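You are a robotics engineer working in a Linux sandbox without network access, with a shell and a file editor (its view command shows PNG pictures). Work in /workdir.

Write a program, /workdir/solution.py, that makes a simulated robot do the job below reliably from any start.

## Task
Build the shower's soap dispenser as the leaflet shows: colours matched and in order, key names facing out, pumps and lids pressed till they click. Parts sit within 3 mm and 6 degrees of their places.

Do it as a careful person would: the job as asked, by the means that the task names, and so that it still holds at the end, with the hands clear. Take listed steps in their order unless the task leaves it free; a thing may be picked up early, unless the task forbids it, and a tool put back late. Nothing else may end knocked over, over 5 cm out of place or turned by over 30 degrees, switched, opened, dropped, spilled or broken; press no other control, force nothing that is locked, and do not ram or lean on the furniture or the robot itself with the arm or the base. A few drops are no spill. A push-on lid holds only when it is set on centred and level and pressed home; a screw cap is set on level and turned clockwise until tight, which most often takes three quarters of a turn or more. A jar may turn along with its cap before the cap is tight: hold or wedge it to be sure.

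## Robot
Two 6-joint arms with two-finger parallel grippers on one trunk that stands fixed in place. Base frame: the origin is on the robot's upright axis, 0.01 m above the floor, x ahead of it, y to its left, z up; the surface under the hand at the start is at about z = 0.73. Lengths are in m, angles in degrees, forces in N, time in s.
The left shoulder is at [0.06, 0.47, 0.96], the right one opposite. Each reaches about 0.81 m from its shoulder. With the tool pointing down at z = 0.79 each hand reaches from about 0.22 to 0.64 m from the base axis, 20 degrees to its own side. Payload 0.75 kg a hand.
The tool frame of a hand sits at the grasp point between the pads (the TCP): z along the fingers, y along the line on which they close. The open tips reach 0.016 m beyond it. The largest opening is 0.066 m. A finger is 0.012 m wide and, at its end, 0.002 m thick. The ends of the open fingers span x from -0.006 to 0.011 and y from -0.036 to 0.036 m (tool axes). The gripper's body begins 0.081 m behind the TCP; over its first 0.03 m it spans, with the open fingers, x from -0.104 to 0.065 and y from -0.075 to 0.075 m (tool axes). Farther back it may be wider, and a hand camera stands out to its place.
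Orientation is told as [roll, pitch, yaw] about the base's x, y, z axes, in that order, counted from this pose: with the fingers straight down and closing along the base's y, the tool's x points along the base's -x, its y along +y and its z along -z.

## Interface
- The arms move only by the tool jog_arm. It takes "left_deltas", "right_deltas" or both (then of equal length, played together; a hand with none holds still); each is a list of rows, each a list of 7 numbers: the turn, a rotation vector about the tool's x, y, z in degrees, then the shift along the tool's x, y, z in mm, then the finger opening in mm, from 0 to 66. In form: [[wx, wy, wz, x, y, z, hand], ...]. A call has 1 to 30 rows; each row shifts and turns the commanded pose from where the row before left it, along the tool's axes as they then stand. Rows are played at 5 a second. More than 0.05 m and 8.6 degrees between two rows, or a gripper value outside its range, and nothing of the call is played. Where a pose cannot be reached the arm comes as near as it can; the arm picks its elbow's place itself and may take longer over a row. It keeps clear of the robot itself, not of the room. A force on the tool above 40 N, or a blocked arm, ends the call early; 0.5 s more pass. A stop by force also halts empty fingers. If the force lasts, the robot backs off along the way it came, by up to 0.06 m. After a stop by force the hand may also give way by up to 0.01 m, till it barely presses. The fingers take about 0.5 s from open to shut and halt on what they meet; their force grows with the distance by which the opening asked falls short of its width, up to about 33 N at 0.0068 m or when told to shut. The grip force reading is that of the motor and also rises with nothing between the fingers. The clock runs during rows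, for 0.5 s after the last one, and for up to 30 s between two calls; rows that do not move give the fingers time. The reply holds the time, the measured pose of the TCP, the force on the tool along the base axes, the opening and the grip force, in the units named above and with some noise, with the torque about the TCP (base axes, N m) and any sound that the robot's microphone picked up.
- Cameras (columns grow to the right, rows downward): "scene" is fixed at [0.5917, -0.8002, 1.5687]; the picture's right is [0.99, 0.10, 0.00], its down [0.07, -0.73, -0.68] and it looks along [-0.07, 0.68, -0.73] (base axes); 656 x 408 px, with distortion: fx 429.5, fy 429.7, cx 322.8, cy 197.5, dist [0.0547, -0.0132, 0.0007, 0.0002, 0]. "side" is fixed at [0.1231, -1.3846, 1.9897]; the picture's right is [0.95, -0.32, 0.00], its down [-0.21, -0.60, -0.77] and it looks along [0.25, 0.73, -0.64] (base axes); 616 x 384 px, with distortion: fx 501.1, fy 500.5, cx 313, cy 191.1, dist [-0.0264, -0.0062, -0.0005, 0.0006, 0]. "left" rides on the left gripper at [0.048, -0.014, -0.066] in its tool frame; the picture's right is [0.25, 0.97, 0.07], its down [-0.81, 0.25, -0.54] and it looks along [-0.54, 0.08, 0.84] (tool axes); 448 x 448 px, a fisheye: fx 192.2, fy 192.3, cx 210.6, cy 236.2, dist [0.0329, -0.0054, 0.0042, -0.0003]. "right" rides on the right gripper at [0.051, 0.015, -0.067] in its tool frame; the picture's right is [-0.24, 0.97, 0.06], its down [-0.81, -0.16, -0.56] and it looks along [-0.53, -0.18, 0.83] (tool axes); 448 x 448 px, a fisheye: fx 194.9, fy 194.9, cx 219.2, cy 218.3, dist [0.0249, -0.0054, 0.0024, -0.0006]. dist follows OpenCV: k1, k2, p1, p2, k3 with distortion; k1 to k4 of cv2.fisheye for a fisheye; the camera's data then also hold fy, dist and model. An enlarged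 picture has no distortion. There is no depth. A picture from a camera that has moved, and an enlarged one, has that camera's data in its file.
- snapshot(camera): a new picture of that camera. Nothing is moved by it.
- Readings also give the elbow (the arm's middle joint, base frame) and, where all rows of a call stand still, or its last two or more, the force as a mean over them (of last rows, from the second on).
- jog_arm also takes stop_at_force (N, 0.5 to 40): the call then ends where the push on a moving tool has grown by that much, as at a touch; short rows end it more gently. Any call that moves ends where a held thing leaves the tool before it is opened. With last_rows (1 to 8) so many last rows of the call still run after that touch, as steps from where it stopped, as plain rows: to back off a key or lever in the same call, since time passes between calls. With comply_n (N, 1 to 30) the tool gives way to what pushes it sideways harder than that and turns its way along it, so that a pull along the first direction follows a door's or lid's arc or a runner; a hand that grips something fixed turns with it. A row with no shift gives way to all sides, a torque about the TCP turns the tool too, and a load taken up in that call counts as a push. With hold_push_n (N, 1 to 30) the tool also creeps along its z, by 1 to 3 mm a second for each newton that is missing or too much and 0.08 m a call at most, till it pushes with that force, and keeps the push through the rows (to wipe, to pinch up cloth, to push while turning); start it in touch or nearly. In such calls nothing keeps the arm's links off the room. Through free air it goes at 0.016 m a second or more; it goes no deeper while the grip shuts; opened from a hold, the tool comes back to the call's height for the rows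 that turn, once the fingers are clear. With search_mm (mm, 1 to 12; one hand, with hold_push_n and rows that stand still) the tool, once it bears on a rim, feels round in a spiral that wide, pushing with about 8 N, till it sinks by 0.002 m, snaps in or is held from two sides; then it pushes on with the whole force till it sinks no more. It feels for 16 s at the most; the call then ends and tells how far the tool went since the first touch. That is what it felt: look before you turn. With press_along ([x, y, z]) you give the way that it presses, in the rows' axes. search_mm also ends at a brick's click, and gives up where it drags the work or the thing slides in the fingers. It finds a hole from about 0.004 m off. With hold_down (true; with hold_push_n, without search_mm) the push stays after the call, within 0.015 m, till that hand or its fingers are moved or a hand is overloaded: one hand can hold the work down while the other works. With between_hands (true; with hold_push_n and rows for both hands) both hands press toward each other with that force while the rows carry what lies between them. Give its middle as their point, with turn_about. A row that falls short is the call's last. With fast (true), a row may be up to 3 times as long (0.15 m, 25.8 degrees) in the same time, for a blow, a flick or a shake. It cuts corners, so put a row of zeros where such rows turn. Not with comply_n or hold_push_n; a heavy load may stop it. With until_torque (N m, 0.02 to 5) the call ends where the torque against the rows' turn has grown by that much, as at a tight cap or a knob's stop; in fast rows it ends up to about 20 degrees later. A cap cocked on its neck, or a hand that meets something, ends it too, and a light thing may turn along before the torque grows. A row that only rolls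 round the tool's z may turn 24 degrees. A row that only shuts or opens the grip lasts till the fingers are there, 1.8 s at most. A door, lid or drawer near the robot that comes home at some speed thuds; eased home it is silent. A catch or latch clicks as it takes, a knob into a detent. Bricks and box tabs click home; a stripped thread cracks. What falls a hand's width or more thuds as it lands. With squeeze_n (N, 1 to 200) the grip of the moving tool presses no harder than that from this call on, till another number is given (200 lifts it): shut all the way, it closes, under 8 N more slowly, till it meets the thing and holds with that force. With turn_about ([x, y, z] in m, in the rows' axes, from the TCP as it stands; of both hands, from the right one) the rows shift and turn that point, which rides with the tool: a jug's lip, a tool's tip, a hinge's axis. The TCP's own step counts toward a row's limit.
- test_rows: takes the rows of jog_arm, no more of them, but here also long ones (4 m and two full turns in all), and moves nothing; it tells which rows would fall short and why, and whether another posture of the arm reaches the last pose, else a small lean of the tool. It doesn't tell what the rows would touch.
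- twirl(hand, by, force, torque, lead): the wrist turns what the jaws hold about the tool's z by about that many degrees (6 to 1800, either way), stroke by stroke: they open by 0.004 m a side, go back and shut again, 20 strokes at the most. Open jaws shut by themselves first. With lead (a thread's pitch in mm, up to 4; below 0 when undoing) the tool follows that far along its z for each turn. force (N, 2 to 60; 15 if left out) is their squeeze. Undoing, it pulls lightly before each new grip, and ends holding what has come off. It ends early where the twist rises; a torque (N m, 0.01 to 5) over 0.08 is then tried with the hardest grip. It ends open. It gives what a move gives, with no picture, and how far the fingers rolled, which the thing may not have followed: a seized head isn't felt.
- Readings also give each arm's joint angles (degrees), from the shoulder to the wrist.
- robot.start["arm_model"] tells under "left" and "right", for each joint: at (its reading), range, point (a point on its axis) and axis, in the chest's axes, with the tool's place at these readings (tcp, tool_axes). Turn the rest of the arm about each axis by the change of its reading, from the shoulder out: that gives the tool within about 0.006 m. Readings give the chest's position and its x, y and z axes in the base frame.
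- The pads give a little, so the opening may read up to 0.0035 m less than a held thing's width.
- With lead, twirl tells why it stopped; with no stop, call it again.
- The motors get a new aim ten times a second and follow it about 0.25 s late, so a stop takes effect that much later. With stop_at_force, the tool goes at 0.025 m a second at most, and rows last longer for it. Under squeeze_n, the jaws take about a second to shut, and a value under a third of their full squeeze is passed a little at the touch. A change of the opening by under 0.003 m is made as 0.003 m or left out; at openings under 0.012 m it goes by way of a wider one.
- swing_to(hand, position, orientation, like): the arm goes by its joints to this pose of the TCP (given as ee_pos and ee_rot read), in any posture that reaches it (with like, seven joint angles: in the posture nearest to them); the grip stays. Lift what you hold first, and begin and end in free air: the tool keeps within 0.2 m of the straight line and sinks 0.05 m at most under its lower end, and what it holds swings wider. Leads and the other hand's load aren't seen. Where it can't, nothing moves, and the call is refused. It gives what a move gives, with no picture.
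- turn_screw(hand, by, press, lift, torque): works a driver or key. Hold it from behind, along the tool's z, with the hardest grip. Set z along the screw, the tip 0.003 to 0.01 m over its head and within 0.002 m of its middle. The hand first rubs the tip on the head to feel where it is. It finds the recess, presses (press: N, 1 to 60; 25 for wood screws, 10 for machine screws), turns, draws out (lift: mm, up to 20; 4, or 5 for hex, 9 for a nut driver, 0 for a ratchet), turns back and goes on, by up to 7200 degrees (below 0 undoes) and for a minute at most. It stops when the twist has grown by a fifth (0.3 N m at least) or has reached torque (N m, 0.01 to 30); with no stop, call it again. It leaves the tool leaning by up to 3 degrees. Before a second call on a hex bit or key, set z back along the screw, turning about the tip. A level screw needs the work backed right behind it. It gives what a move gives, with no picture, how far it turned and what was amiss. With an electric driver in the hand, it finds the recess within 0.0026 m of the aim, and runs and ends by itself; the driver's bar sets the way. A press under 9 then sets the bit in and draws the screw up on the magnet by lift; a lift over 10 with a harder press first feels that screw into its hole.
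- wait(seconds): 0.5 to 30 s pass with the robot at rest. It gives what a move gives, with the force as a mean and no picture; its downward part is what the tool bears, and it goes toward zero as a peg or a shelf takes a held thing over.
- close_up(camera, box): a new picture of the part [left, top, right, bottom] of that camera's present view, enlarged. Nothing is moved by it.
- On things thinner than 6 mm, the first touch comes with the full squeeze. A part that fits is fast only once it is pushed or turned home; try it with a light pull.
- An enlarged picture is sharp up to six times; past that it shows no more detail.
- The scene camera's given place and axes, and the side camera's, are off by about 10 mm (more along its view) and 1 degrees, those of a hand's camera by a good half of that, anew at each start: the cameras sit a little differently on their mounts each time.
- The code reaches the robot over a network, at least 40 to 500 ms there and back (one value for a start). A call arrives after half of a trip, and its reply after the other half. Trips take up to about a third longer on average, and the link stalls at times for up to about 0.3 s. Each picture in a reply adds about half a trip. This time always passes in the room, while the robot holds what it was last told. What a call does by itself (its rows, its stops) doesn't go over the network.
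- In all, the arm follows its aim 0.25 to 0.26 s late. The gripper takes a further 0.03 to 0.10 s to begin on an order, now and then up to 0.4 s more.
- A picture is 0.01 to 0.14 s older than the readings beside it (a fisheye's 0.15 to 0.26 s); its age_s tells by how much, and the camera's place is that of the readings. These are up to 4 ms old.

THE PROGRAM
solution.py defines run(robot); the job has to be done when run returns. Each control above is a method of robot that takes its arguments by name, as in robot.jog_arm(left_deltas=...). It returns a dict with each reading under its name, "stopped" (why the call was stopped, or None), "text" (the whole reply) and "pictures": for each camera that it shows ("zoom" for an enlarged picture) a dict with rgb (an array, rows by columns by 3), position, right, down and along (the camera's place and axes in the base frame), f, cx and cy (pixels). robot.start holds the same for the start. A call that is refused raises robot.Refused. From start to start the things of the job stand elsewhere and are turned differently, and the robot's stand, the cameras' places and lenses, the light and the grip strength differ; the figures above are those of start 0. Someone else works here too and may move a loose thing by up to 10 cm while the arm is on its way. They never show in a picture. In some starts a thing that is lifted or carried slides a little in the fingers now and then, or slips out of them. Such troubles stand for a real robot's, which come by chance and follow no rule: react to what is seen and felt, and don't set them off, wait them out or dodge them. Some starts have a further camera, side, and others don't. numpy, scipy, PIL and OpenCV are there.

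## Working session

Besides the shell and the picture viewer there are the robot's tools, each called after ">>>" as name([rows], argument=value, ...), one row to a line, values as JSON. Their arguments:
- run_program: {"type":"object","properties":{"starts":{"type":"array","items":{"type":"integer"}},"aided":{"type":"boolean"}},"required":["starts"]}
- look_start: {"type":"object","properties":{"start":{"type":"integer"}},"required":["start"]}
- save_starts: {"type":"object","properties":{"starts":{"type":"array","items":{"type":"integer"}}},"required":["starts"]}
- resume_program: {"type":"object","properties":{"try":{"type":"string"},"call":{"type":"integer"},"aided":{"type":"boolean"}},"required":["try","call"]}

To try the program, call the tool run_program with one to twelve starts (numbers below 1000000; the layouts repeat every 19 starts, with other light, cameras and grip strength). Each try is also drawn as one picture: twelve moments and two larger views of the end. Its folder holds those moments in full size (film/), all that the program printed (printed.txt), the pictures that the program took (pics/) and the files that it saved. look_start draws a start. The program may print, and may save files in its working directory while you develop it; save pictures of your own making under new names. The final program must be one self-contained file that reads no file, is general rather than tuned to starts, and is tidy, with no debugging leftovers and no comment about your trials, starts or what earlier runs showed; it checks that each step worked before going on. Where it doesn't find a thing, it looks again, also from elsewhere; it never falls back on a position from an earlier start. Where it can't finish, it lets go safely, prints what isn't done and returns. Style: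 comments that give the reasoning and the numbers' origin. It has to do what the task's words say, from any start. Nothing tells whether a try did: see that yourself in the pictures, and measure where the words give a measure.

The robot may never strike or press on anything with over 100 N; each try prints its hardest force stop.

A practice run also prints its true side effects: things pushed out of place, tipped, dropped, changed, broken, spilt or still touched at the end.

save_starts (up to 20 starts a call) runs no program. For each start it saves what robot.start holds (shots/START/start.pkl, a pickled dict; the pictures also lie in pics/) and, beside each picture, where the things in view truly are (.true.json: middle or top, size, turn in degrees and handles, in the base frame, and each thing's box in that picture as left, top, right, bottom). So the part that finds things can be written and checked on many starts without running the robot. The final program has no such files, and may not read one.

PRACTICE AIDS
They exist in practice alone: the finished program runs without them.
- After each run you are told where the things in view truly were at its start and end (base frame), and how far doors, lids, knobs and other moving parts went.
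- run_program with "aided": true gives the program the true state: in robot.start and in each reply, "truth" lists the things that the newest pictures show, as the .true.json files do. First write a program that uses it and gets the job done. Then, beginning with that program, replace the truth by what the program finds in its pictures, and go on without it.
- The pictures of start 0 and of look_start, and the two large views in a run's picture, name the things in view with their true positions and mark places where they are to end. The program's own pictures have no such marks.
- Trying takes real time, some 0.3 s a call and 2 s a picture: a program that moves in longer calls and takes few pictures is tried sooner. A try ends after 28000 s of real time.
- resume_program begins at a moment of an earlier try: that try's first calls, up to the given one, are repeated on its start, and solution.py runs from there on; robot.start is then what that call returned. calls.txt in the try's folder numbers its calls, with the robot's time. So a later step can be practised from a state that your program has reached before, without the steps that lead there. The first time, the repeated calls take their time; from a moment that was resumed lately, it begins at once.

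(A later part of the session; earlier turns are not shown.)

```bash
cd /workdir && cat src/h_calib.py src/i_find.py
```

```text
# ---------------------------------------------------------------- calibration on the dispenser's base

def lock_on(room, view, degrees):
    """Turn a view whose direction is off by up to so many degrees until the base fits it; returns how well."""
    base, step = room.base, 4 * MM
    ray = base.middle - view.eye
    across = unit(np.cross(ray, view.pose[:3, 1]))
    offsets = lattice(norm(ray) * degrees * DEG + 15 * MM, step, across, np.cross(unit(ray), across))
    poses = [shift(base.middle + depth * unit(ray)) @ spin(unit(ray), roll * DEG) @ shift(-base.middle) @ base.pose
             for roll in np.arange(-degrees, degrees + 1, 2) for depth in np.array([-2, 0, 2]) * degrees * MM]
    seen = sweep([view], base.shape, poses, offsets, step)[0][1]
    loose = Unknown(inverse(view.pose) @ base.pose @ inverse(seen) @ view.pose, degrees, 4 * degrees)
    view.chain = view.chain + [loose]
    sightings = room.sightings([view], [base])
    fit(sightings, [loose], (6, 4, 2.5, 0))
    view.chain[-1] = Unknown(np.eye(4), 0.02, 0.1)
    view.chain[-1].move(np.r_[difference(np.eye(4), loose.pose), 0])
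    return quality(sightings)


def find_base(room):
    """Look for the base with each camera in turn, then from other places. It faces the robot, give or take 40 degrees."""
    shape = base_shape()
    spots = lattice(0.5, 0.1) + [0.5, 0, room.table]
    elsewhere = (overlook(room, np.array([0.5, y, room.table + 0.1])).camera for y in (0.15, -0.1, 0.35, 0, 0.25, -0.3))
    for camera in itertools.chain(room.fixed, room.arms, elsewhere, room.fixed):
        view = room.take(camera)
        shown = spots[(abs(spots[:, 0] - 0.5) < 0.25) & view.shows(spots + DECK * MM * EZ)]
        poses = (shift(shown)[:, None] @ spin(EZ, np.arange(-130, -49, 5) * DEG)).reshape(-1, 4, 4)
        for _, pose in sweep([view], shape, poses, lattice(0.072, 6 * MM), 6 * MM)[:3]:
            base = Thing(shape, pose)
            close = room.take(camera, base.hull(0.07))
            poses = pose @ spin(EZ, np.arange(-6, 7, 1.5) * DEG)
            base.believe(sweep([close], shape, poses, lattice(0.09, 3 * MM), 3 * MM)[0][1], 4, 20, 0.03)
            sighting = Sighting(close, base)
            fit([sighting], [base.place], (6, 4, 2.5, 0))
            print("base", camera, round(quality([sighting]), 2), round(sighting.share, 2), base.pose[:3, 3].round(3))  #DEV
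            if quality([sighting]) > 0.6 and sighting.share > 0.6:
                upright = shift(base.pose[:3, 3]) @ spin(EZ, np.arctan2(base.pose[1, 0], base.pose[0, 0]))
                base.believe(upright, (0, 0, 5), 30, 0.03, about=upright)
                return base
    raise Trouble("the dispenser's base is nowhere to be seen")


def calibrate(room):
    """Find the errors of both arms and all cameras, and the base's pose and scale, from views of the base."""
    base, sightings, wide = room.base, [], []
    # No loose part stands higher than a tank, and the leaflet stands behind the base.
    unseen = Shape().box((-900, -260, 0), (900, 500, 110)).box((-900, 200, 0), (900, 500, 300))
    room.fence = Thing(unseen.box((-160, -40, 0), (160, 40, 225)), base.pose)

    def add(camera, degrees):
        view = room.take(camera, base.hull(0.006 * degrees))
        match = lock_on(room, view, degrees)
        if match < 0.65: print("lock", camera, round(match, 2), (view.chain[-1].offset[:6] / np.repeat([DEG, MM], 3)).round(1))  #DEV
        if match < 0.55:
            return False
        sightings.extend(room.sightings([view], [base]))
        fit(sightings, unknowns(sightings), (3, 0))
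        return True

    room.fixed = {camera: pose for camera, pose in room.fixed.items() if add(camera, 4)}
    for side, arm in room.arms.items():
        postures, visited, good = room.viewpoints(arm, carry(base.pose, 0.06 * EZ), 0.26, 0.5), [], 0
        while good < 7:
            if len(visited) > 12 or not len(postures):
                raise Trouble(f"the {side} hand's camera does not make out the base")
            # Begin with the most ordinary posture, then go on to the one least like those so far.
            novelty = cdist(postures, visited).min(1) if good else -cdist(postures, postures).mean(1)
            visited.append(postures[novelty.argmax()])
            postures = np.delete(postures, novelty.argmax(), axis=0)
            room.travel(arm, visited[-1])
            good += add(side, 8 if good < 3 else 4)
            wide.append(room.take(side))
        room.park(arm)
    room.scale = 1 + base.place.offset[6]
    base.place.allow(0, 0)
    room.base = Thing(base.shape.scaled(room.scale), base.pose / [room.scale, room.scale, room.scale, 1])
    room.shapes = {name: shape.scaled(room.scale) for name, shape in part_shapes().items()}
    room.table = room.base.pose[2, 3]
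    return sightings, wide


def adjust(room, sightings):
    """Refine the calibration with the parts, which lie level with the base all over the table; then fix it."""
    for part in room.parts:
        part.believe(rise(room.table - part.hull(0.0)[:, 2].min()) @ part.pose, (0, 0, 3 * part.turnable), (5, 5, 0.1))
        sightings, part.views = sightings + room.sightings(part.views, [part]), []
    fit(sightings, unknowns(sightings), (12, 6, 3, 0))
    print("adjust", round(quality(sightings), 2), np.round(sorted(quality([s]) for s in sightings if s.detail.sum() > 30)[:6], 2), [a.stand.offset.round(3) for a in room.arms.values()])  #DEV
    for unknown in unknowns(sightings):
        unknown.allow(0, 0)


def unknowns(sightings):
    """The poses that are still free to move in these sightings."""
    links = [link for sighting in sightings for link in sighting.chain + sighting.view.chain]
    return [link for link in links if isinstance(link, Unknown) and link.spread.any()]


# ---------------------------------------------------------------- finding the leaflet and the parts
# A tint is (log red / green, log blue / green), which hardly changes with brightness or shade.
TINTS = {"green": (-0.3, -0.3), "orange": (0.48, -0.5), "purple": (0.2, 0.38), "blue": (-0.45, 0.5), "grey": (0, 0)}
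LEAN = spin(EX, -30.3 * DEG)        # of the leaflet on its flap


def tints(view, points):
    """The picture's tints at these points of the room."""
    columns, rows = np.round(view.pixels(points)).astype(int).clip(0, view.size - 1).T
    levels = np.log(view.rgb[rows, columns] + 6.0)
    return levels[:, [0, 2]] - levels[:, [1]]


def colours(room, view, points):
    """The name of the colour at each point; "table" where there is none of the parts' colours."""
    cast, table = room.casts[view.camera]
    return np.array([*TINTS, "table"])[cdist(tints(view, points), [*(cast + list(TINTS.values())), table]).argmin(1)]


def learn_casts(room, views):
    """Each camera's tint of the white deck and of the table."""
    deck = carry(room.base.pose, np.array(list(itertools.product(range(-105, 106, 10), (-22, 20), [DECK + 4]))) * MM)
    table = carry(room.base.pose, lattice(0.18, 0.02) * [2.5, 1, 0])
    for camera in {view.camera for view in views}:
        seen = [np.vstack([tints(view, points[view.shows(points, room.things)]) for view in views
                           if view.camera == camera]) for points in (deck, table)]
        room.casts[camera] = [np.median(values, axis=0) if len(values) else np.zeros(2) for values in seen]


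def close_ups(room, thing, margin, count=2, without=None):
    """Enlarged pictures of a thing from the cameras that see it best."""
    points, merits = thing.hull(0.0)[::18], {}
    for camera in [*room.arms, *room.fixed]:
        lens = room.lens(camera)
        share = lens.shows(points, room.but(thing)).mean()
        if share > 0.25 and camera != without:
            merits[camera] = share ** 2 * np.sqrt(lens.focal[0] / norm(lens.eye - thing.middle))
    return [room.take(camera, thing.hull(margin)) for camera in sorted(merits, key=merits.get, reverse=True)[:count]]


def best_views(room, views, point, count):
    """The views that show a point of the table largest."""
    views = [view for view in views if view.shows(point[None], room.things)[0]]
    return sorted(views, key=lambda view: norm(view.eye - point) / view.focal[0])[:count]


def find_leaflet(room, views):
    """The leaflet, which leans somewhere behind the base, and its size; None if the views do not show it."""
    near = best_views(room, views, carry(room.base.pose, np.array([0.1, 0.3, 0.1])), 10)

    def likeliest(feet, size, step):
        poses = (feet[:, None] @ spin(EZ, np.arange(-2, 3) * step / 0.15) @ LEAN).reshape(-1, 4, 4)
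        found = [(score, size, pose) for size in size + np.arange(-2, 3) * step / 0.3 for score, pose in
                 sweep(near, leaflet_shape().scaled(size), poses, lattice(7 * step, step), step, room.things)[:2]]
        return sorted(found, key=lambda entry: -entry[0])

    feet = room.base.pose @ shift([(x, 0.27, 0) for x in np.arange(-0.4, 0.41, 0.1)])
    for _, size, pose in likeliest(feet, 1.02 * room.scale, 16 * MM):
        _, size, pose = likeliest(pose[None] @ inverse(LEAN), size, 6 * MM)[0]
        leaflet = Thing(leaflet_shape().scaled(size), pose)
        leaflet.place.allow(2, 8, 0.03)
        sightings = room.sightings(views, [leaflet])
        fit(sightings, [leaflet.place], (6, 4, 2.5, 0))
        print("leaflet", round(quality(sightings), 2), round(size / room.scale, 3), (inverse(room.base.pose) @ leaflet.pose)[:3, 3].round(3))  #DEV
        if quality(sightings) > 0.77:
            return leaflet, size
    return None


def colour_order(room, views, leaflet, size):
    """The colours in the leaflet's view from above, from left to right."""
    hues = np.zeros((3, 2))
    for view in views + close_ups(room, leaflet, 0.02):
        for hue, x in zip(hues, (49, 99, 149)):     # the three keys in that panel, mm from the card's middle and foot
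            points = carry(leaflet.pose, lattice(4 * MM, 2 * MM, EX, EZ) + np.array([x, 0, 26]) * size * MM)
            hue += (tints(view, points[view.shows(points, room.things)]) - room.casts[view.camera][0]).sum(0)
    return [max(SOAPS, key=lambda soap: hue @ unit(np.array(TINTS[soap]))) for hue in hues]


def read_leaflet(room, views):
    """Find the leaflet and its order of colours in these views, or else in new ones from nearer by."""
    for x in (0.1, -0.2, 0.3, 0):
        found = find_leaflet(room, views)
        order = colour_order(room, views, *found) if found else []
        if len(set(order)) == 3:
            room.leaflet, room.order = found[0], order
            return
        overlook(room, carry(room.base.pose, np.array([x, 0.25, 0.15])), lambda rays: -rays @ room.base.pose[:3, 1])
        views = views[4:] + room.take_all()
    raise Trouble("the leaflet cannot be made out")


def agreement(room, part, views):
    """How well these views show a part where it is thought to be; each view may be a millimetre or two off."""
    copies = [Thing(part.shape, part.pose, 0, 1) for _ in views]
    sightings = [Sighting(view, copy, room.but(part)) for view, copy in zip(views, copies)]
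    fit(sightings, [copy.place for copy in copies], (2, 0))
    return quality(sightings)


def refine(room, part, views):
    """Fit a part that lies on the table to these views; returns how well it fits."""
    part.believe(part.pose, (0.5, 0.5, 8 * part.turnable), (4, 4, 1))
    fit(room.sightings(views, [part]), [part.place])
    gap = room.clearance(np.pad(part.hull(0.0), ((0, 0), (0, 1))), (part, room.fence), table=False)
    return agreement(room, part, views) if gap > -5 * MM else 0.0


def name_side(room, key, views):
    """Above zero if the key's name and white stripes are on its -y face, below zero if on the other."""
    verdict = 0.0
    for view, side in itertools.product(views, (-1, 1)):
        face = np.array(list(itertools.product(range(-12, 13, 3), [side * 10], np.arange(14, 32, 0.5))))
        points = carry(key.pose, face * MM * room.scale)
        shown = view.shows(points, room.but(key))
        facing = side * key.pose[:3, 1] @ unit(view.eye - key.middle)
        if facing > 0.2 and shown.mean() > 0.7:
            strength = norm(tints(view, points[shown]) - room.casts[view.camera][0])
            pale = (strength < 0.5 * np.percentile(strength, 80)).mean()
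            print("   pale", key, view.camera, side, round(facing, 2), round(pale, 2))  #DEV
            verdict += -side * facing * np.clip(pale / 0.2 - 1, -1, 1)
    return verdict


def overlook(room, target, merit=lambda rays: rays[:, 2]):
    """A picture of a spot of the table by the nearer hand; from steeply above, unless other directions are asked for."""
    arm = min(room.arms.values(), key=lambda arm: norm(arm.shoulder[:3, 3] - target))
    room.park(room.other(arm))
    room.look_from_best(arm, target + lattice(0.02, 0.01) + 5 * MM * EZ, (0.3, 0.42), merit)
    return room.take(arm.side)


def tour(room):
    """Pictures of the whole table from close above, from its left end round the base to its right end."""
    spots = ((-0.4, -0.1), (-0.45, 0.15), (-0.2, 0.1), (0, 0.13), (0.2, 0.1), (0.45, 0.15), (0.4, -0.1))
    views = [overlook(room, carry(room.base.pose, np.array([x, y, 0]))) for x, y in spots]
    room.park_both()
    return views


class TableMap:
    """The colours that views show on a grid over the table, at the height of the flattest part."""
    STEP, HEIGHT = 4 * MM, 13 * MM

    def __init__(self, room, views):
        self.room, self.views, self.names, self.weights = room, [], [], []
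        # The base is bolted to the middle of a table that is 1.3 m wide, 0.21 m from its front edge.
        x, y = np.meshgrid(np.arange(-0.63, 0.63, self.STEP), np.arange(-0.224, 0.42, self.STEP))
        self.size, self.floor = x.shape, carry(room.base.pose, np.c_[x.ravel(), y.ravel(), np.zeros(x.size)])
        self.cells, self.tree = self.floor + self.HEIGHT * EZ, KDTree(self.floor[:, :2])
        for view in views:
            self.add(view)

    def add(self, view):
        rays = view.eye - self.cells
        self.views.append(view)
        self.names.append(colours(self.room, view, self.cells))
        # Near and steep views smear a tall thing least.
        shown = view.shows(self.cells - rays * self.HEIGHT / rays[:, 2:], self.room.things)
        self.weights.append(shown * view.focal[0] * rays[:, 2] ** 2 / norm(rays) ** 3)

    def explain(self, thing):
        """Discount what a known thing covers."""
        local = inverse(thing.pose)
        near = np.array(self.tree.query_ball_point(thing.middle[:2], thing.radius + 0.2))
        for view, weights in zip(self.views, self.weights):
            weights[near] *= ~thing.shape.hides(carry(local, view.eye), carry(local, self.cells[near]), 4 * MM)

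    def votes(self, colour):
        """For each cell, the share of the views that show this colour there."""
        return sum(w * (names == colour) for w, names in zip(self.weights, self.names)) / (sum(self.weights) + 30)

    def guesses(self, kind, tumble, votes, cell, views):
        """The best few poses of a kind of part that would cover this cell and lie on voted cells all along."""
        shape = self.room.shapes[kind.name]
        radius = Thing(shape, np.eye(4)).radius
        near = np.array(self.tree.query_ball_point(self.floor[cell, :2], radius + 0.01))
        poses = resting_poses(kind, shape, [tumble], min(15, 6 * MM / radius / DEG))
        cores = carry(poses, fill(*shape.bounds)[:, :3])[:, None, :, :2]
        support = np.array([votes[self.tree.query(core + self.floor[near, None, :2])[1]].mean(-1) for core in cores])
        found = []
        for pose, backed in zip(poses, support > max(0.15, np.sort(support, axis=None)[-4000:][0])):
            if backed.any():
                places = self.floor[near[backed]]
                middle = places.mean(0)
                found += sweep(views, shape, [shift(middle) @ pose], places - middle, self.STEP, self.room.things)
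        return [pose for _, pose in sorted(found, key=lambda entry: -entry[0])[:5]]

    def identify(self, colour, votes, cell, thorough):
        """The part of this colour that lies at a cell, or None. A thorough look goes near and tries every face."""
        room, kinds = self.room, dict.fromkeys(self.room.lacking(colour))
        if thorough:
            self.add(overlook(room, self.cells[cell]))
        spot = Thing(Shape().cone((45, 0), (45, 60)).rings((45, 5), (45, 60)), shift(self.floor[cell]))
        close = close_ups(room, spot, 0.02)
        views = close + best_views(room, self.views, self.cells[cell], 3)
        best, best_match = None, 0.55
        report = []  #DEV
        for kind, tumble in [(kind, tumble) for kind in kinds for tumble in kind.tumbles[:None if thorough else 1]]:
            for pose in self.guesses(kind, tumble, votes, cell, views):
                part = Part(kind, colour, room.shapes[kind.name], pose)
                match = refine(room, part, views)
                report.append((round(float(match), 2), kind.name, tumble, int(np.arctan2(part.pose[1, 0], part.pose[0, 0]) / DEG)))  #DEV
                if match > best_match:
                    best, best_match = part, match
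        print("identify", colour, round(votes[cell], 2), self.floor[cell].round(3), [v.camera for v in close], sorted(set(report))[::-1][:6])  #DEV
        if best:
            best.views = views
            if best.kind.name == "key":
                if abs(name_side(room, best, close)) < 0.25:
                    overlook(room, best.middle, lambda rays: abs(rays @ best.pose[:3, 1]))
                    close = close_ups(room, best, 0.01)
                if name_side(room, best, close) < 0:
                    best.believe(best.pose @ spin(EZ, np.pi))
        return best

    def find_parts(self, thorough):
        """Add to the room the parts that it lacks and that show in the views."""
        for colour in TINTS:
            tried = np.zeros(len(self.cells), bool)
            for _ in range(len(self.room.lacking(colour)) + 6):
                votes = self.votes(colour)
                blobs = cv2.GaussianBlur(votes.reshape(self.size), (0, 0), 2).ravel() * ~tried
                if blobs.max() < 0.2 or not self.room.lacking(colour):
                    break
                part = self.identify(colour, votes, blobs.argmax(), thorough)
                if part:
                    self.room.parts.append(part)
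                    self.explain(part)
                else:
                    tried |= norm(self.cells - self.cells[blobs.argmax()]) < 0.03


def search(room, views):
    """Find the parts that the room lacks: by these views, and then by ever new ones."""
    for again in (False, True, True):
        if any(map(room.lacking, TINTS)):
            TableMap(room, (tour(room) if again else views) + room.take_all()).find_parts(thorough=True)
```

```bash
cd /workdir && cat src/j_plan.py src/l_job.py
```

```text
# ---------------------------------------------------------------- choosing grips and stopovers

SPARE = 10 * MM         # the fingers open this much wider than the part
# Costs: of one more pick and place, of a grasp that is worth avoiding, of one that may graze, and of what cannot be done.
TRIP, AWKWARD, GRAZING, HOPELESS = 2, 3, 10, 60


@dataclasses.dataclass
class Move:
    """One pick and place."""
    arm: Arm
    grasp: np.ndarray   # the tool's pose in the part's frame
    width: float
    flaw: float         # above zero for a makeshift grasp
    goal: np.ndarray    # the part's pose afterwards


def seat_of(room, kind, station):
    """The pose in which a part belongs at a station: -1 is the left one, 1 the right one."""
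    return room.base.pose @ shift(np.array([station * PITCH, *kind.seat]) * room.scale * MM)


def open_stations(room, kind):
    return [station for station in ([0] if kind.name == "bar" else [-1, 0, 1])
            if not any(part.seated and part.kind is kind and norm((part.pose - seat_of(room, kind, station))[:3, 3]) < 0.01
                       for part in room.parts)]


@contextlib.contextmanager
def supposing(part, pose):
    """Think of a part as lying elsewhere."""
    kept = part.holder, part.place, part.rest
    part.holder = None
    part.believe(pose)
    yield
    part.holder, part.place, part.rest = kept


class Planner:
    """Rates the ways to grip one part and to bring it somewhere."""

    def __init__(self, room, part, ignore=(), holds=None):
        self.room, self.part, self.ignore, self.arms = room, part, [part, *ignore], list(room.arms.values())
        self.turns = spin(EZ, np.arange(0, 360, part.kind.repeats) * DEG)
        self.grasps, self.widths, self.flaws = np.zeros((0, 4, 4)), [], []
        for hold in holds or part.kind.holds:
            self.add_plain(*hold)
        if part.holder:     # the grip as it really is comes last
            self.add([inverse(part.holder.load[1])], part.holder.width + PADS, part.flaw)

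    def add(self, grasps, widths, flaws):
        self.grasps, self.widths = np.concatenate([self.grasps, grasps]), np.r_[self.widths, widths]
        self.flaws = np.r_[self.flaws, flaws]

    def add_plain(self, height, width, axis, bite):
        """Add the grasps from all round a hold's axis."""
        approach, mm = EX if axis[2] else -EZ, self.room.scale * MM
        tilts = spin(EY, np.arange(0, 1 if axis[2] else 360, 10) * DEG)
        for sign in (1,) if self.part.kind.round and not axis[2] else (1, -1):
            upright = frame(np.column_stack([np.cross(sign * axis, approach), sign * axis, approach]), height * mm * EZ)
            grasps, flaws = self.mind_flange(height, upright @ tilts @ shift(bite * MM * EZ - TIP))
            able = flaws < HOPELESS
            self.add(grasps[able], [width * mm] * able.sum(), flaws[able])

    def mind_flange(self, height, grasps):
        """Grasps at a height, raised till the pads' corners clear a flange below by 3.3 mm, and their flaws."""
        flange = self.part.kind.flange
        lowest = carry(grasps, PAD_CORNERS)[..., 2].min(1)
        lifts = (height > flange > 0) * ((flange + 3.3) * self.room.scale * MM - lowest).clip(0)
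        # Raised far, the pads have too little to hold. On the flange itself, they would be in the way at the seat.
        return rise(lifts) @ grasps, np.where(lifts < 3 * MM, 0.5 * (height < flange), HOPELESS)

    def rate(self, arm, tools, widths, rough=False):
        """The cost of gripping in each of these tool poses. A rough one leaves out what the hand would meet."""
        room, costs = self.room, np.full(len(tools), np.inf)
        # The fingers have to close nearly level to come down on both sides of the part.
        able = (abs(tools[:, 2, 1]) < 0.5) & (tools[:, 2, 2] < 3 * (tools[:, 2, 3] - room.table) - 0.2)
        joints = arm.solve(lifted(tools[able], [0, HOVER / 2, HOVER]))
        margin = arm.margin(joints).min(0)
        # Best are joints far from their ends, a wrist that is little twisted and a hand that points down.
        awkward = (1 - margin / 25).clip(0) ** 2 + 0.1 * norm(joints[0][:, [3, 5]]) ** 2 + 1 + tools[able, 2, 2]
        costs[able] = np.where(margin > 0, awkward + 3 * abs(tools[able, 2, 1]), np.inf)
        for failed in room.failed:
            costs += AWKWARD * (1 - norm(difference(failed, tools) / np.repeat([30 * DEG, 0.05], 3))).clip(0)
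        for width in () if rough else set(widths[able][margin > 0]):
            balls = np.hstack(arm.balls(joints[:, (margin > 0) & (widths[able] == width)], min(width + SPARE, WIDEST)))
            # The fingertips are steered by sight; the bulky rest of the hand is known less well.
            fine = balls[0, :, 3] < 5 * MM
            tips, rest = (room.clearance(balls[:, chosen], self.ignore, 0.012) for chosen in (fine, ~fine))
            tight = 2 * (1 - tips / (4 * MM)).clip(0) ** 2 + 3 * (1 - rest / (12 * MM)) ** 2
            # The balls are a few millimetres too large, so as a last resort they may overlap a thing by that much.
            overlap = -np.minimum(tips, rest + MM) / MM
            costs[np.isfinite(costs) & (widths == width)] += tight + (overlap > 0) * (GRAZING + 5 * overlap)
        return costs

    def stances(self, arm, pose, rough=False):
        """For each grasp of the part at a pose, the cost of the best way to stand the arm, and that tool pose."""
        tools = pose @ self.turns @ self.grasps[:, None]
        costs = self.rate(arm, tools.reshape(-1, 4, 4), self.widths.repeat(len(self.turns)), rough)
        best = np.arange(len(tools)), costs.reshape(len(tools), -1).argmin(1)
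        return costs.reshape(len(tools), -1)[best].clip(0, HOPELESS), tools[best]

    def costs(self, pose, rough=False):
        """The cost of each grasp at a pose, for one arm and then for the other."""
        return np.concatenate([self.stances(arm, pose, rough)[0] for arm in self.arms])

    def improvise(self, arm, height, width, axis, bite):
        """Add grasps of a hold that are askew, off its middle or with the very tips; they only serve for carrying."""
        part, random, size = self.part, self.room.random, np.ptp(self.part.shape.bounds, axis=0)
        tries = random.uniform(-1, 1, (20000, 5))
        for _ in range(10):     # differential evolution: each round mixes the best of the round before
            yaw, lean, tilt, slide, back = tries.T
            grips = spin(EZ, yaw * np.pi) @ spin(EX, lean * 30 * DEG) @ spin(EY, np.pi + tilt * 80 * DEG)
            grips = rise(height * self.room.scale * MM) @ frame(part.pose[:3, :3].T) @ grips
            grips[:, size.argmax(), 3] += slide * (size.max() - np.median(size)) / 4
            grasps = grips @ rise((bite - abs(back) * (1.6 * bite - 4.5)) * MM) @ shift(-TIP)
            grasps, flaws = self.mind_flange(height, grasps)
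            askew = np.arccos(abs(grips[:, :3, 1] @ carry(self.turns, axis).T).max(1).clip(0, 1)) / (20 * DEG)
            flaws += np.where(askew < 2, 0.5 + askew ** 2 + slide ** 2 / 2 + back ** 2, np.inf)
            # Askew, the part needs more room between the pads, which are about 15 mm wide there.
            widths = (width * self.room.scale + 5 * np.round(askew)) * MM
            able = np.flatnonzero(flaws + self.rate(arm, part.pose @ grasps, widths, rough=True) < HOPELESS)[:250]
            if not len(able):
                return
            costs = flaws[able] + self.rate(arm, part.pose @ grasps[able], widths[able])
            best = able[costs.argsort()]
            start, plus, minus = tries[random.choice(best[:40], (3, 1000))]
            tries = np.vstack([tries[best[:40]], random.normal(start + 0.6 * (plus - minus), 0.01).clip(-1, 1)])
        best = best[:sum(costs < HOPELESS):20][:3]
        self.add(grasps[best], widths[best], flaws[best])

    def picks(self):
        """The cost of each grasp of the part where it is now."""
        if self.part.holder:
            costs = np.full((2, len(self.grasps)), float(HOPELESS))
            costs[self.arms.index(self.part.holder), -1] = 0
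            return costs.ravel()
        costs = self.costs(self.part.pose)
        if costs.min() > AWKWARD:
            for arm, hold in itertools.product(self.arms, self.part.kind.holds):
                self.improvise(arm, *hold)
            costs = self.costs(self.part.pose)
        return costs + np.tile(self.flaws, 2)

    def stopovers(self, count):
        """Poses in which the part could be set down on free spots of the table, and how cramped each is."""
        room, part = self.room, self.part
        usual = min(abs(part.pose[2, 2] - np.cos(np.array([0, part.kind.tumbles[0]]) * DEG))) < 0.2
        rests = resting_poses(part.kind, part.shape, [0, part.kind.tumbles[0]] if usual else part.kind.tumbles, 360)
        x, y, yaw = room.random.uniform((-0.5, -0.17, 0), (0.5, 0.17, 2 * np.pi), (10 * count, 3)).T
        poses = shift(np.c_[x, y, 0 * x]) @ spin(EZ, yaw) @ rests[room.random.integers(len(rests), size=len(x))]
        # The table ends 0.21 m before the base; what can roll stays farther from that edge.
        edge = np.where(part.kind.round & (abs(poses[:, 2, 2]) < 0.9), -0.13, -0.18)
        poses = room.base.pose @ poses[carry(poses, part.shape.bounds)[..., 1].min(1) > edge]
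        reaches = cdist(poses[:, :2, 3], [arm.shoulder[:2, 3] for arm in self.arms])
        free = room.clearance(carry_balls(poses, fill(*part.shape.bounds)), [part], 0.07, table=False)
        # Half of them as near to both arms as can be, for handing a part across.
        able = np.flatnonzero((free > 0.015) & (reaches.min(1) < 0.65))
        chosen = np.r_[able[:count // 2], able[reaches[able].max(1).argsort()[:count // 2]]]
        return poses[chosen], 1.5 * (1 - free[chosen] / 0.07) ** 2

    def plan(self, goal, aside=False):
        """The first move of the easiest way to a pose, by stopovers if need be or asked for; None if there is none."""
        part, poses, tolls, exact = self.part, [self.part.pose, goal], [0, 0], {0, 1}
        costs = [self.picks(), self.costs(goal) + HOPELESS * np.tile(self.flaws > 0, 2)]
        if aside or min(costs[0] + costs[1]) > min(costs[0]) + min(costs[1]) + TRIP:
            for pose, toll in zip(*self.stopovers(300 if part.turnable else 100)):
                x, y, _ = carry(inverse(self.room.base.pose), pose[:3, 3])
                if not (aside and (abs(x) < 0.25 and y > 0 or norm(pose[:3, 3] - part.middle) < 0.1)):
                    poses, tolls, costs = poses + [pose], tolls + [toll], costs + [self.costs(pose, rough=True)]
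        count = len(self.grasps)
        costs = np.array(costs)
        links = np.array([(row + costs).min(1) for row in costs])
        if aside:
            links[1, 0] = HOPELESS
        while True:
            totals, after = dijkstra(links + tolls + TRIP, indices=1, return_predecessors=True)
            if totals[0] > HOPELESS:
                return None
            way = [after[0]]
            while way[-1] != 1:
                way.append(after[way[-1]])
            if exact.issuperset(way):
                side, grip = divmod((costs[0] + costs[way[0]]).argmin(), count)
                print("plan", part, round(totals[0], 1), "moves", len(way), self.arms[side].side, "grip", grip, costs[[0, way[0]], side * count + grip].round(1))  #DEV
                grasp = inverse(part.pose) @ self.stances(self.arms[side], part.pose)[1][grip]
                return Move(self.arms[side], grasp, self.widths[grip], self.flaws[grip], poses[way[0]])
            for node in set(way) - exact:
                costs[node] = self.costs(poses[node])
                costs[node, costs[node] > GRAZING] = HOPELESS
                links[node] = links[:, node] = (costs[node] + costs).min(1)
                exact.add(node)


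def effort(room, part, ignore=()):
    """The cost of the easiest plain grasp of a part where it lies."""
    return Planner(room, part, ignore).costs(part.pose).min()


def next_pair(room, kind, stations):
    """The part and the station to do next: of the easiest way to share out the parts, the hardest piece."""
    parts = [part for part in room.loose if part.kind is kind]
    planner = Planner(room, parts[0], parts)
    picks = [planner.costs(part.pose) for part in parts]
    seats = {station: planner.costs(seat_of(room, kind, station)) for station in stations}

    def costs(order):
        return [min(min(pick + seats[station]), min(pick) + min(seats[station]) + TRIP)
                + 1000 * (part.colour in SOAPS and part.colour != room.order[station + 1])
                for part, pick, station in zip(parts, picks, order)]

    order = min(itertools.permutations(stations), key=lambda order: sum(costs(order)))
    # A part that has stayed on the dispenser after a setback would be in the others' way.
    return max(zip(parts, order), key=lambda pair: (pair[0].hull(0.0)[:, 2].min() > room.table + 0.02, min(seats[pair[1]])))


def in_the_way(room, part, seat):
    """Loose parts to be moved first: those that hinder the grasp of this one, and those that it would shut in."""
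    others = [other for other in room.loose if other is not part]
    with supposing(part, seat):
        shut_in = [other for other in others
                   if norm(other.middle - part.middle) < 0.3 and effort(room, other, others) > AWKWARD]
    for hard in [part, *shut_in]:
        near = {other for other in room.loose if other is not hard and norm(other.middle - hard.middle) < 0.2}

        def cost(ignore):
            return Planner(room, hard, ignore).picks().min()

        plain = cost(())
        alone = cost(near) if plain > AWKWARD else plain
        if plain > alone + TRIP + 0.5:
            yield from [other for other in others if other in near and cost(near - {other}) > alone + 1]
        if hard is not part:
            yield hard


# ---------------------------------------------------------------- the job

def survey(room):
    """Find the base, calibrate on it, read the leaflet and find all parts."""
    room.park_both()
    room.base = find_base(room)
    sightings, views = calibrate(room)
    views += tour(room) + room.take_all()
    learn_casts(room, views)
    read_leaflet(room, views)
    TableMap(room, views).find_parts(thorough=False)
    search(room, views)
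    adjust(room, sightings)
    # What is left to keep clear of: the walls that the table's left end and back stand against.
    room.fence = Thing(Shape().box((-800, -900, 0), (-680, 600, 900)).box((-900, 480, 0), (900, 600, 900)), room.base.pose)


def bring(room, part, seat, aside=False):
    """Move a part to its seat, or one move nearer; aside, to a free spot from which it is easily fetched.

    Returns whether there was a way to do so.
    """
    move = Planner(room, part).plan(seat, aside)
    if move and not part.holder:
        pick(room, part, move)
        if move.flaw:
            move = Planner(room, part).plan(seat, aside)
    if move:
        (seat_part if move.goal is seat else set_down)(room, part, move.goal)
    elif part.holder:
        put_back(room, part.holder)
        lose(room, part, "could not be carried anywhere in that grip")
    return bool(move)


def put_aside(room, part):
    station = room.order.index(part.colour) - 1 if part.colour in SOAPS else 0
    bring(room, part, seat_of(room, part.kind, station), aside=True)


def put_back(room, arm):
    """Set the held part down by touch, however it sits: where it came from, or else on what is under it."""
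    with contextlib.suppress(Trouble):
        come_over(room, arm, arm.picked_at)
    with contextlib.suppress(Trouble):
        lower(arm, arm.tool, -0.3, 4)
    let_go(arm, arm.width + PADS)


def free_hands(room):
    """After a setback: open the fingers, lift them clear and put down what they still hold."""
    for arm in room.arms.values():
        if arm.opening == 0:
            arm.read(room.robot.wait(seconds=1))
            if arm.held and arm.width < 4 * MM:
                lose(room, arm.held, "has slipped out of the fingers")
            if arm.held:
                arm.lift()
                put_aside(room, arm.held)
            else:
                let_go(arm, arm.width + PADS)


def search_deck(room, part, x):
    """Search the deck for a part, round that distance from its middle; returns how well it fits where it is found."""
    spots = lattice(0.08, 0.025) + [x, -0.012, DECK * room.scale * MM]
    spots = shift(spots[(abs(spots[:, 0]) < 0.13) & (abs(spots[:, 1] + 0.012) < 0.04)])
    poses = room.base.pose @ spots[:, None] @ resting_poses(part.kind, part.shape, part.kind.tumbles, 15)
    poses = poses.reshape(-1, 4, 4)
    views = [room.take(side, carry(poses, 1.5 * part.shape.bounds).reshape(-1, 3)) for side in room.arms]
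    match, pose = best_fit(room, part, views, poses, lattice(0.018, 2 * MM), 2 * MM)
    part.believe(pose)
    return match


def find_on_dispenser(room, lost):
    """Look for a part that was lost over the dispenser: in and on the nearest seat, and on the deck."""
    x, y, _ = carry(inverse(room.base.pose), lost.middle)
    if abs(x) < 0.14 and abs(y) < 0.06 and lost.kind in room.lacking(lost.colour):
        seats = [seat_of(room, lost.kind, station) for station in open_stations(room, lost.kind)]
        seat = aligned(lost, min(seats, key=lambda seat: norm((lost.pose - seat)[:2, 3])))
        part = Part(lost.kind, lost.colour, lost.shape, seat)
        room.park_both()
        for arm in room.arms.values():
            own_side = unit(arm.shoulder[:3, 3] - part.middle + 0.2 * EZ)
            room.look_from_best(arm, part.hull(0.01)[::30], (0.2, 0.38), lambda rays: rays @ own_side)
        views, _ = look(room, room.arms.values(), part, rise(part.kind.clear * MM) @ seat)
        if search_seat(room, part, views) > 0.6 or search_deck(room, part, x) > 0.6:
            room.parts.append(part)


def recover(room, kind):
    """Free the hands, and find again what has been lost or is needed now."""
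    free_hands(room)
    room.lost = [part for part in room.lost if part.kind in room.lacking(part.colour)]
    if room.lost or not any(part.kind is kind for part in room.loose):
        views = []
        for part in room.lost:
            views.append(overlook(room, np.r_[part.middle[:2], room.table + 0.05]))
            find_on_dispenser(room, part)
        room.park_both()
        search(room, views)
    if not any(part.kind is kind for part in room.loose):
        raise Trouble(f"no further {kind.name} is to be seen")


def fit_next(room, kind):
    """Bring one more part of this kind into its seat."""
    part, station = next_pair(room, kind, open_stations(room, kind))
    seat = seat_of(room, kind, station)
    for other in in_the_way(room, part, seat):
        put_aside(room, other)
    for _ in range(6):
        if not bring(room, part, seat) or part.seated:
            break
    if not part.seated:
        raise Trouble(f"no way was found to bring the {part} to its seat")


def steps_left(room):
    return [kind for kind in KINDS if not room.order or open_stations(room, kind)]


def build(room):
    """Do the leaflet's steps in their order; give up after ten setbacks in one of them."""
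    setbacks = dict.fromkeys(KINDS, 0)
    while steps_left(room):
        kind = steps_left(room)[0]
        keep(room, room.robot)  #DEV
        try:
            recover(room, kind)
            fit_next(room, kind)
        except Trouble as trouble:
            print("! Setback:", trouble, room.robot.n)  #DEV
            setbacks[kind] += 1
            if setbacks[kind] == 10:
                raise


def run(robot):
    room = Room(robot)
    try:
        survey(room)
        build(room)
        print("Done: the dispenser is built.")
    except (Trouble, robot.Refused) as trouble:
        print(f"Not done, since {trouble}. Steps left: {', '.join(kind.name for kind in steps_left(room))}.")
    for step in (free_hands, free_hands, Room.park_both):
        with contextlib.suppress(Trouble, robot.Refused):
            step(room)
    keep(room, room.robot)  #DEV
```

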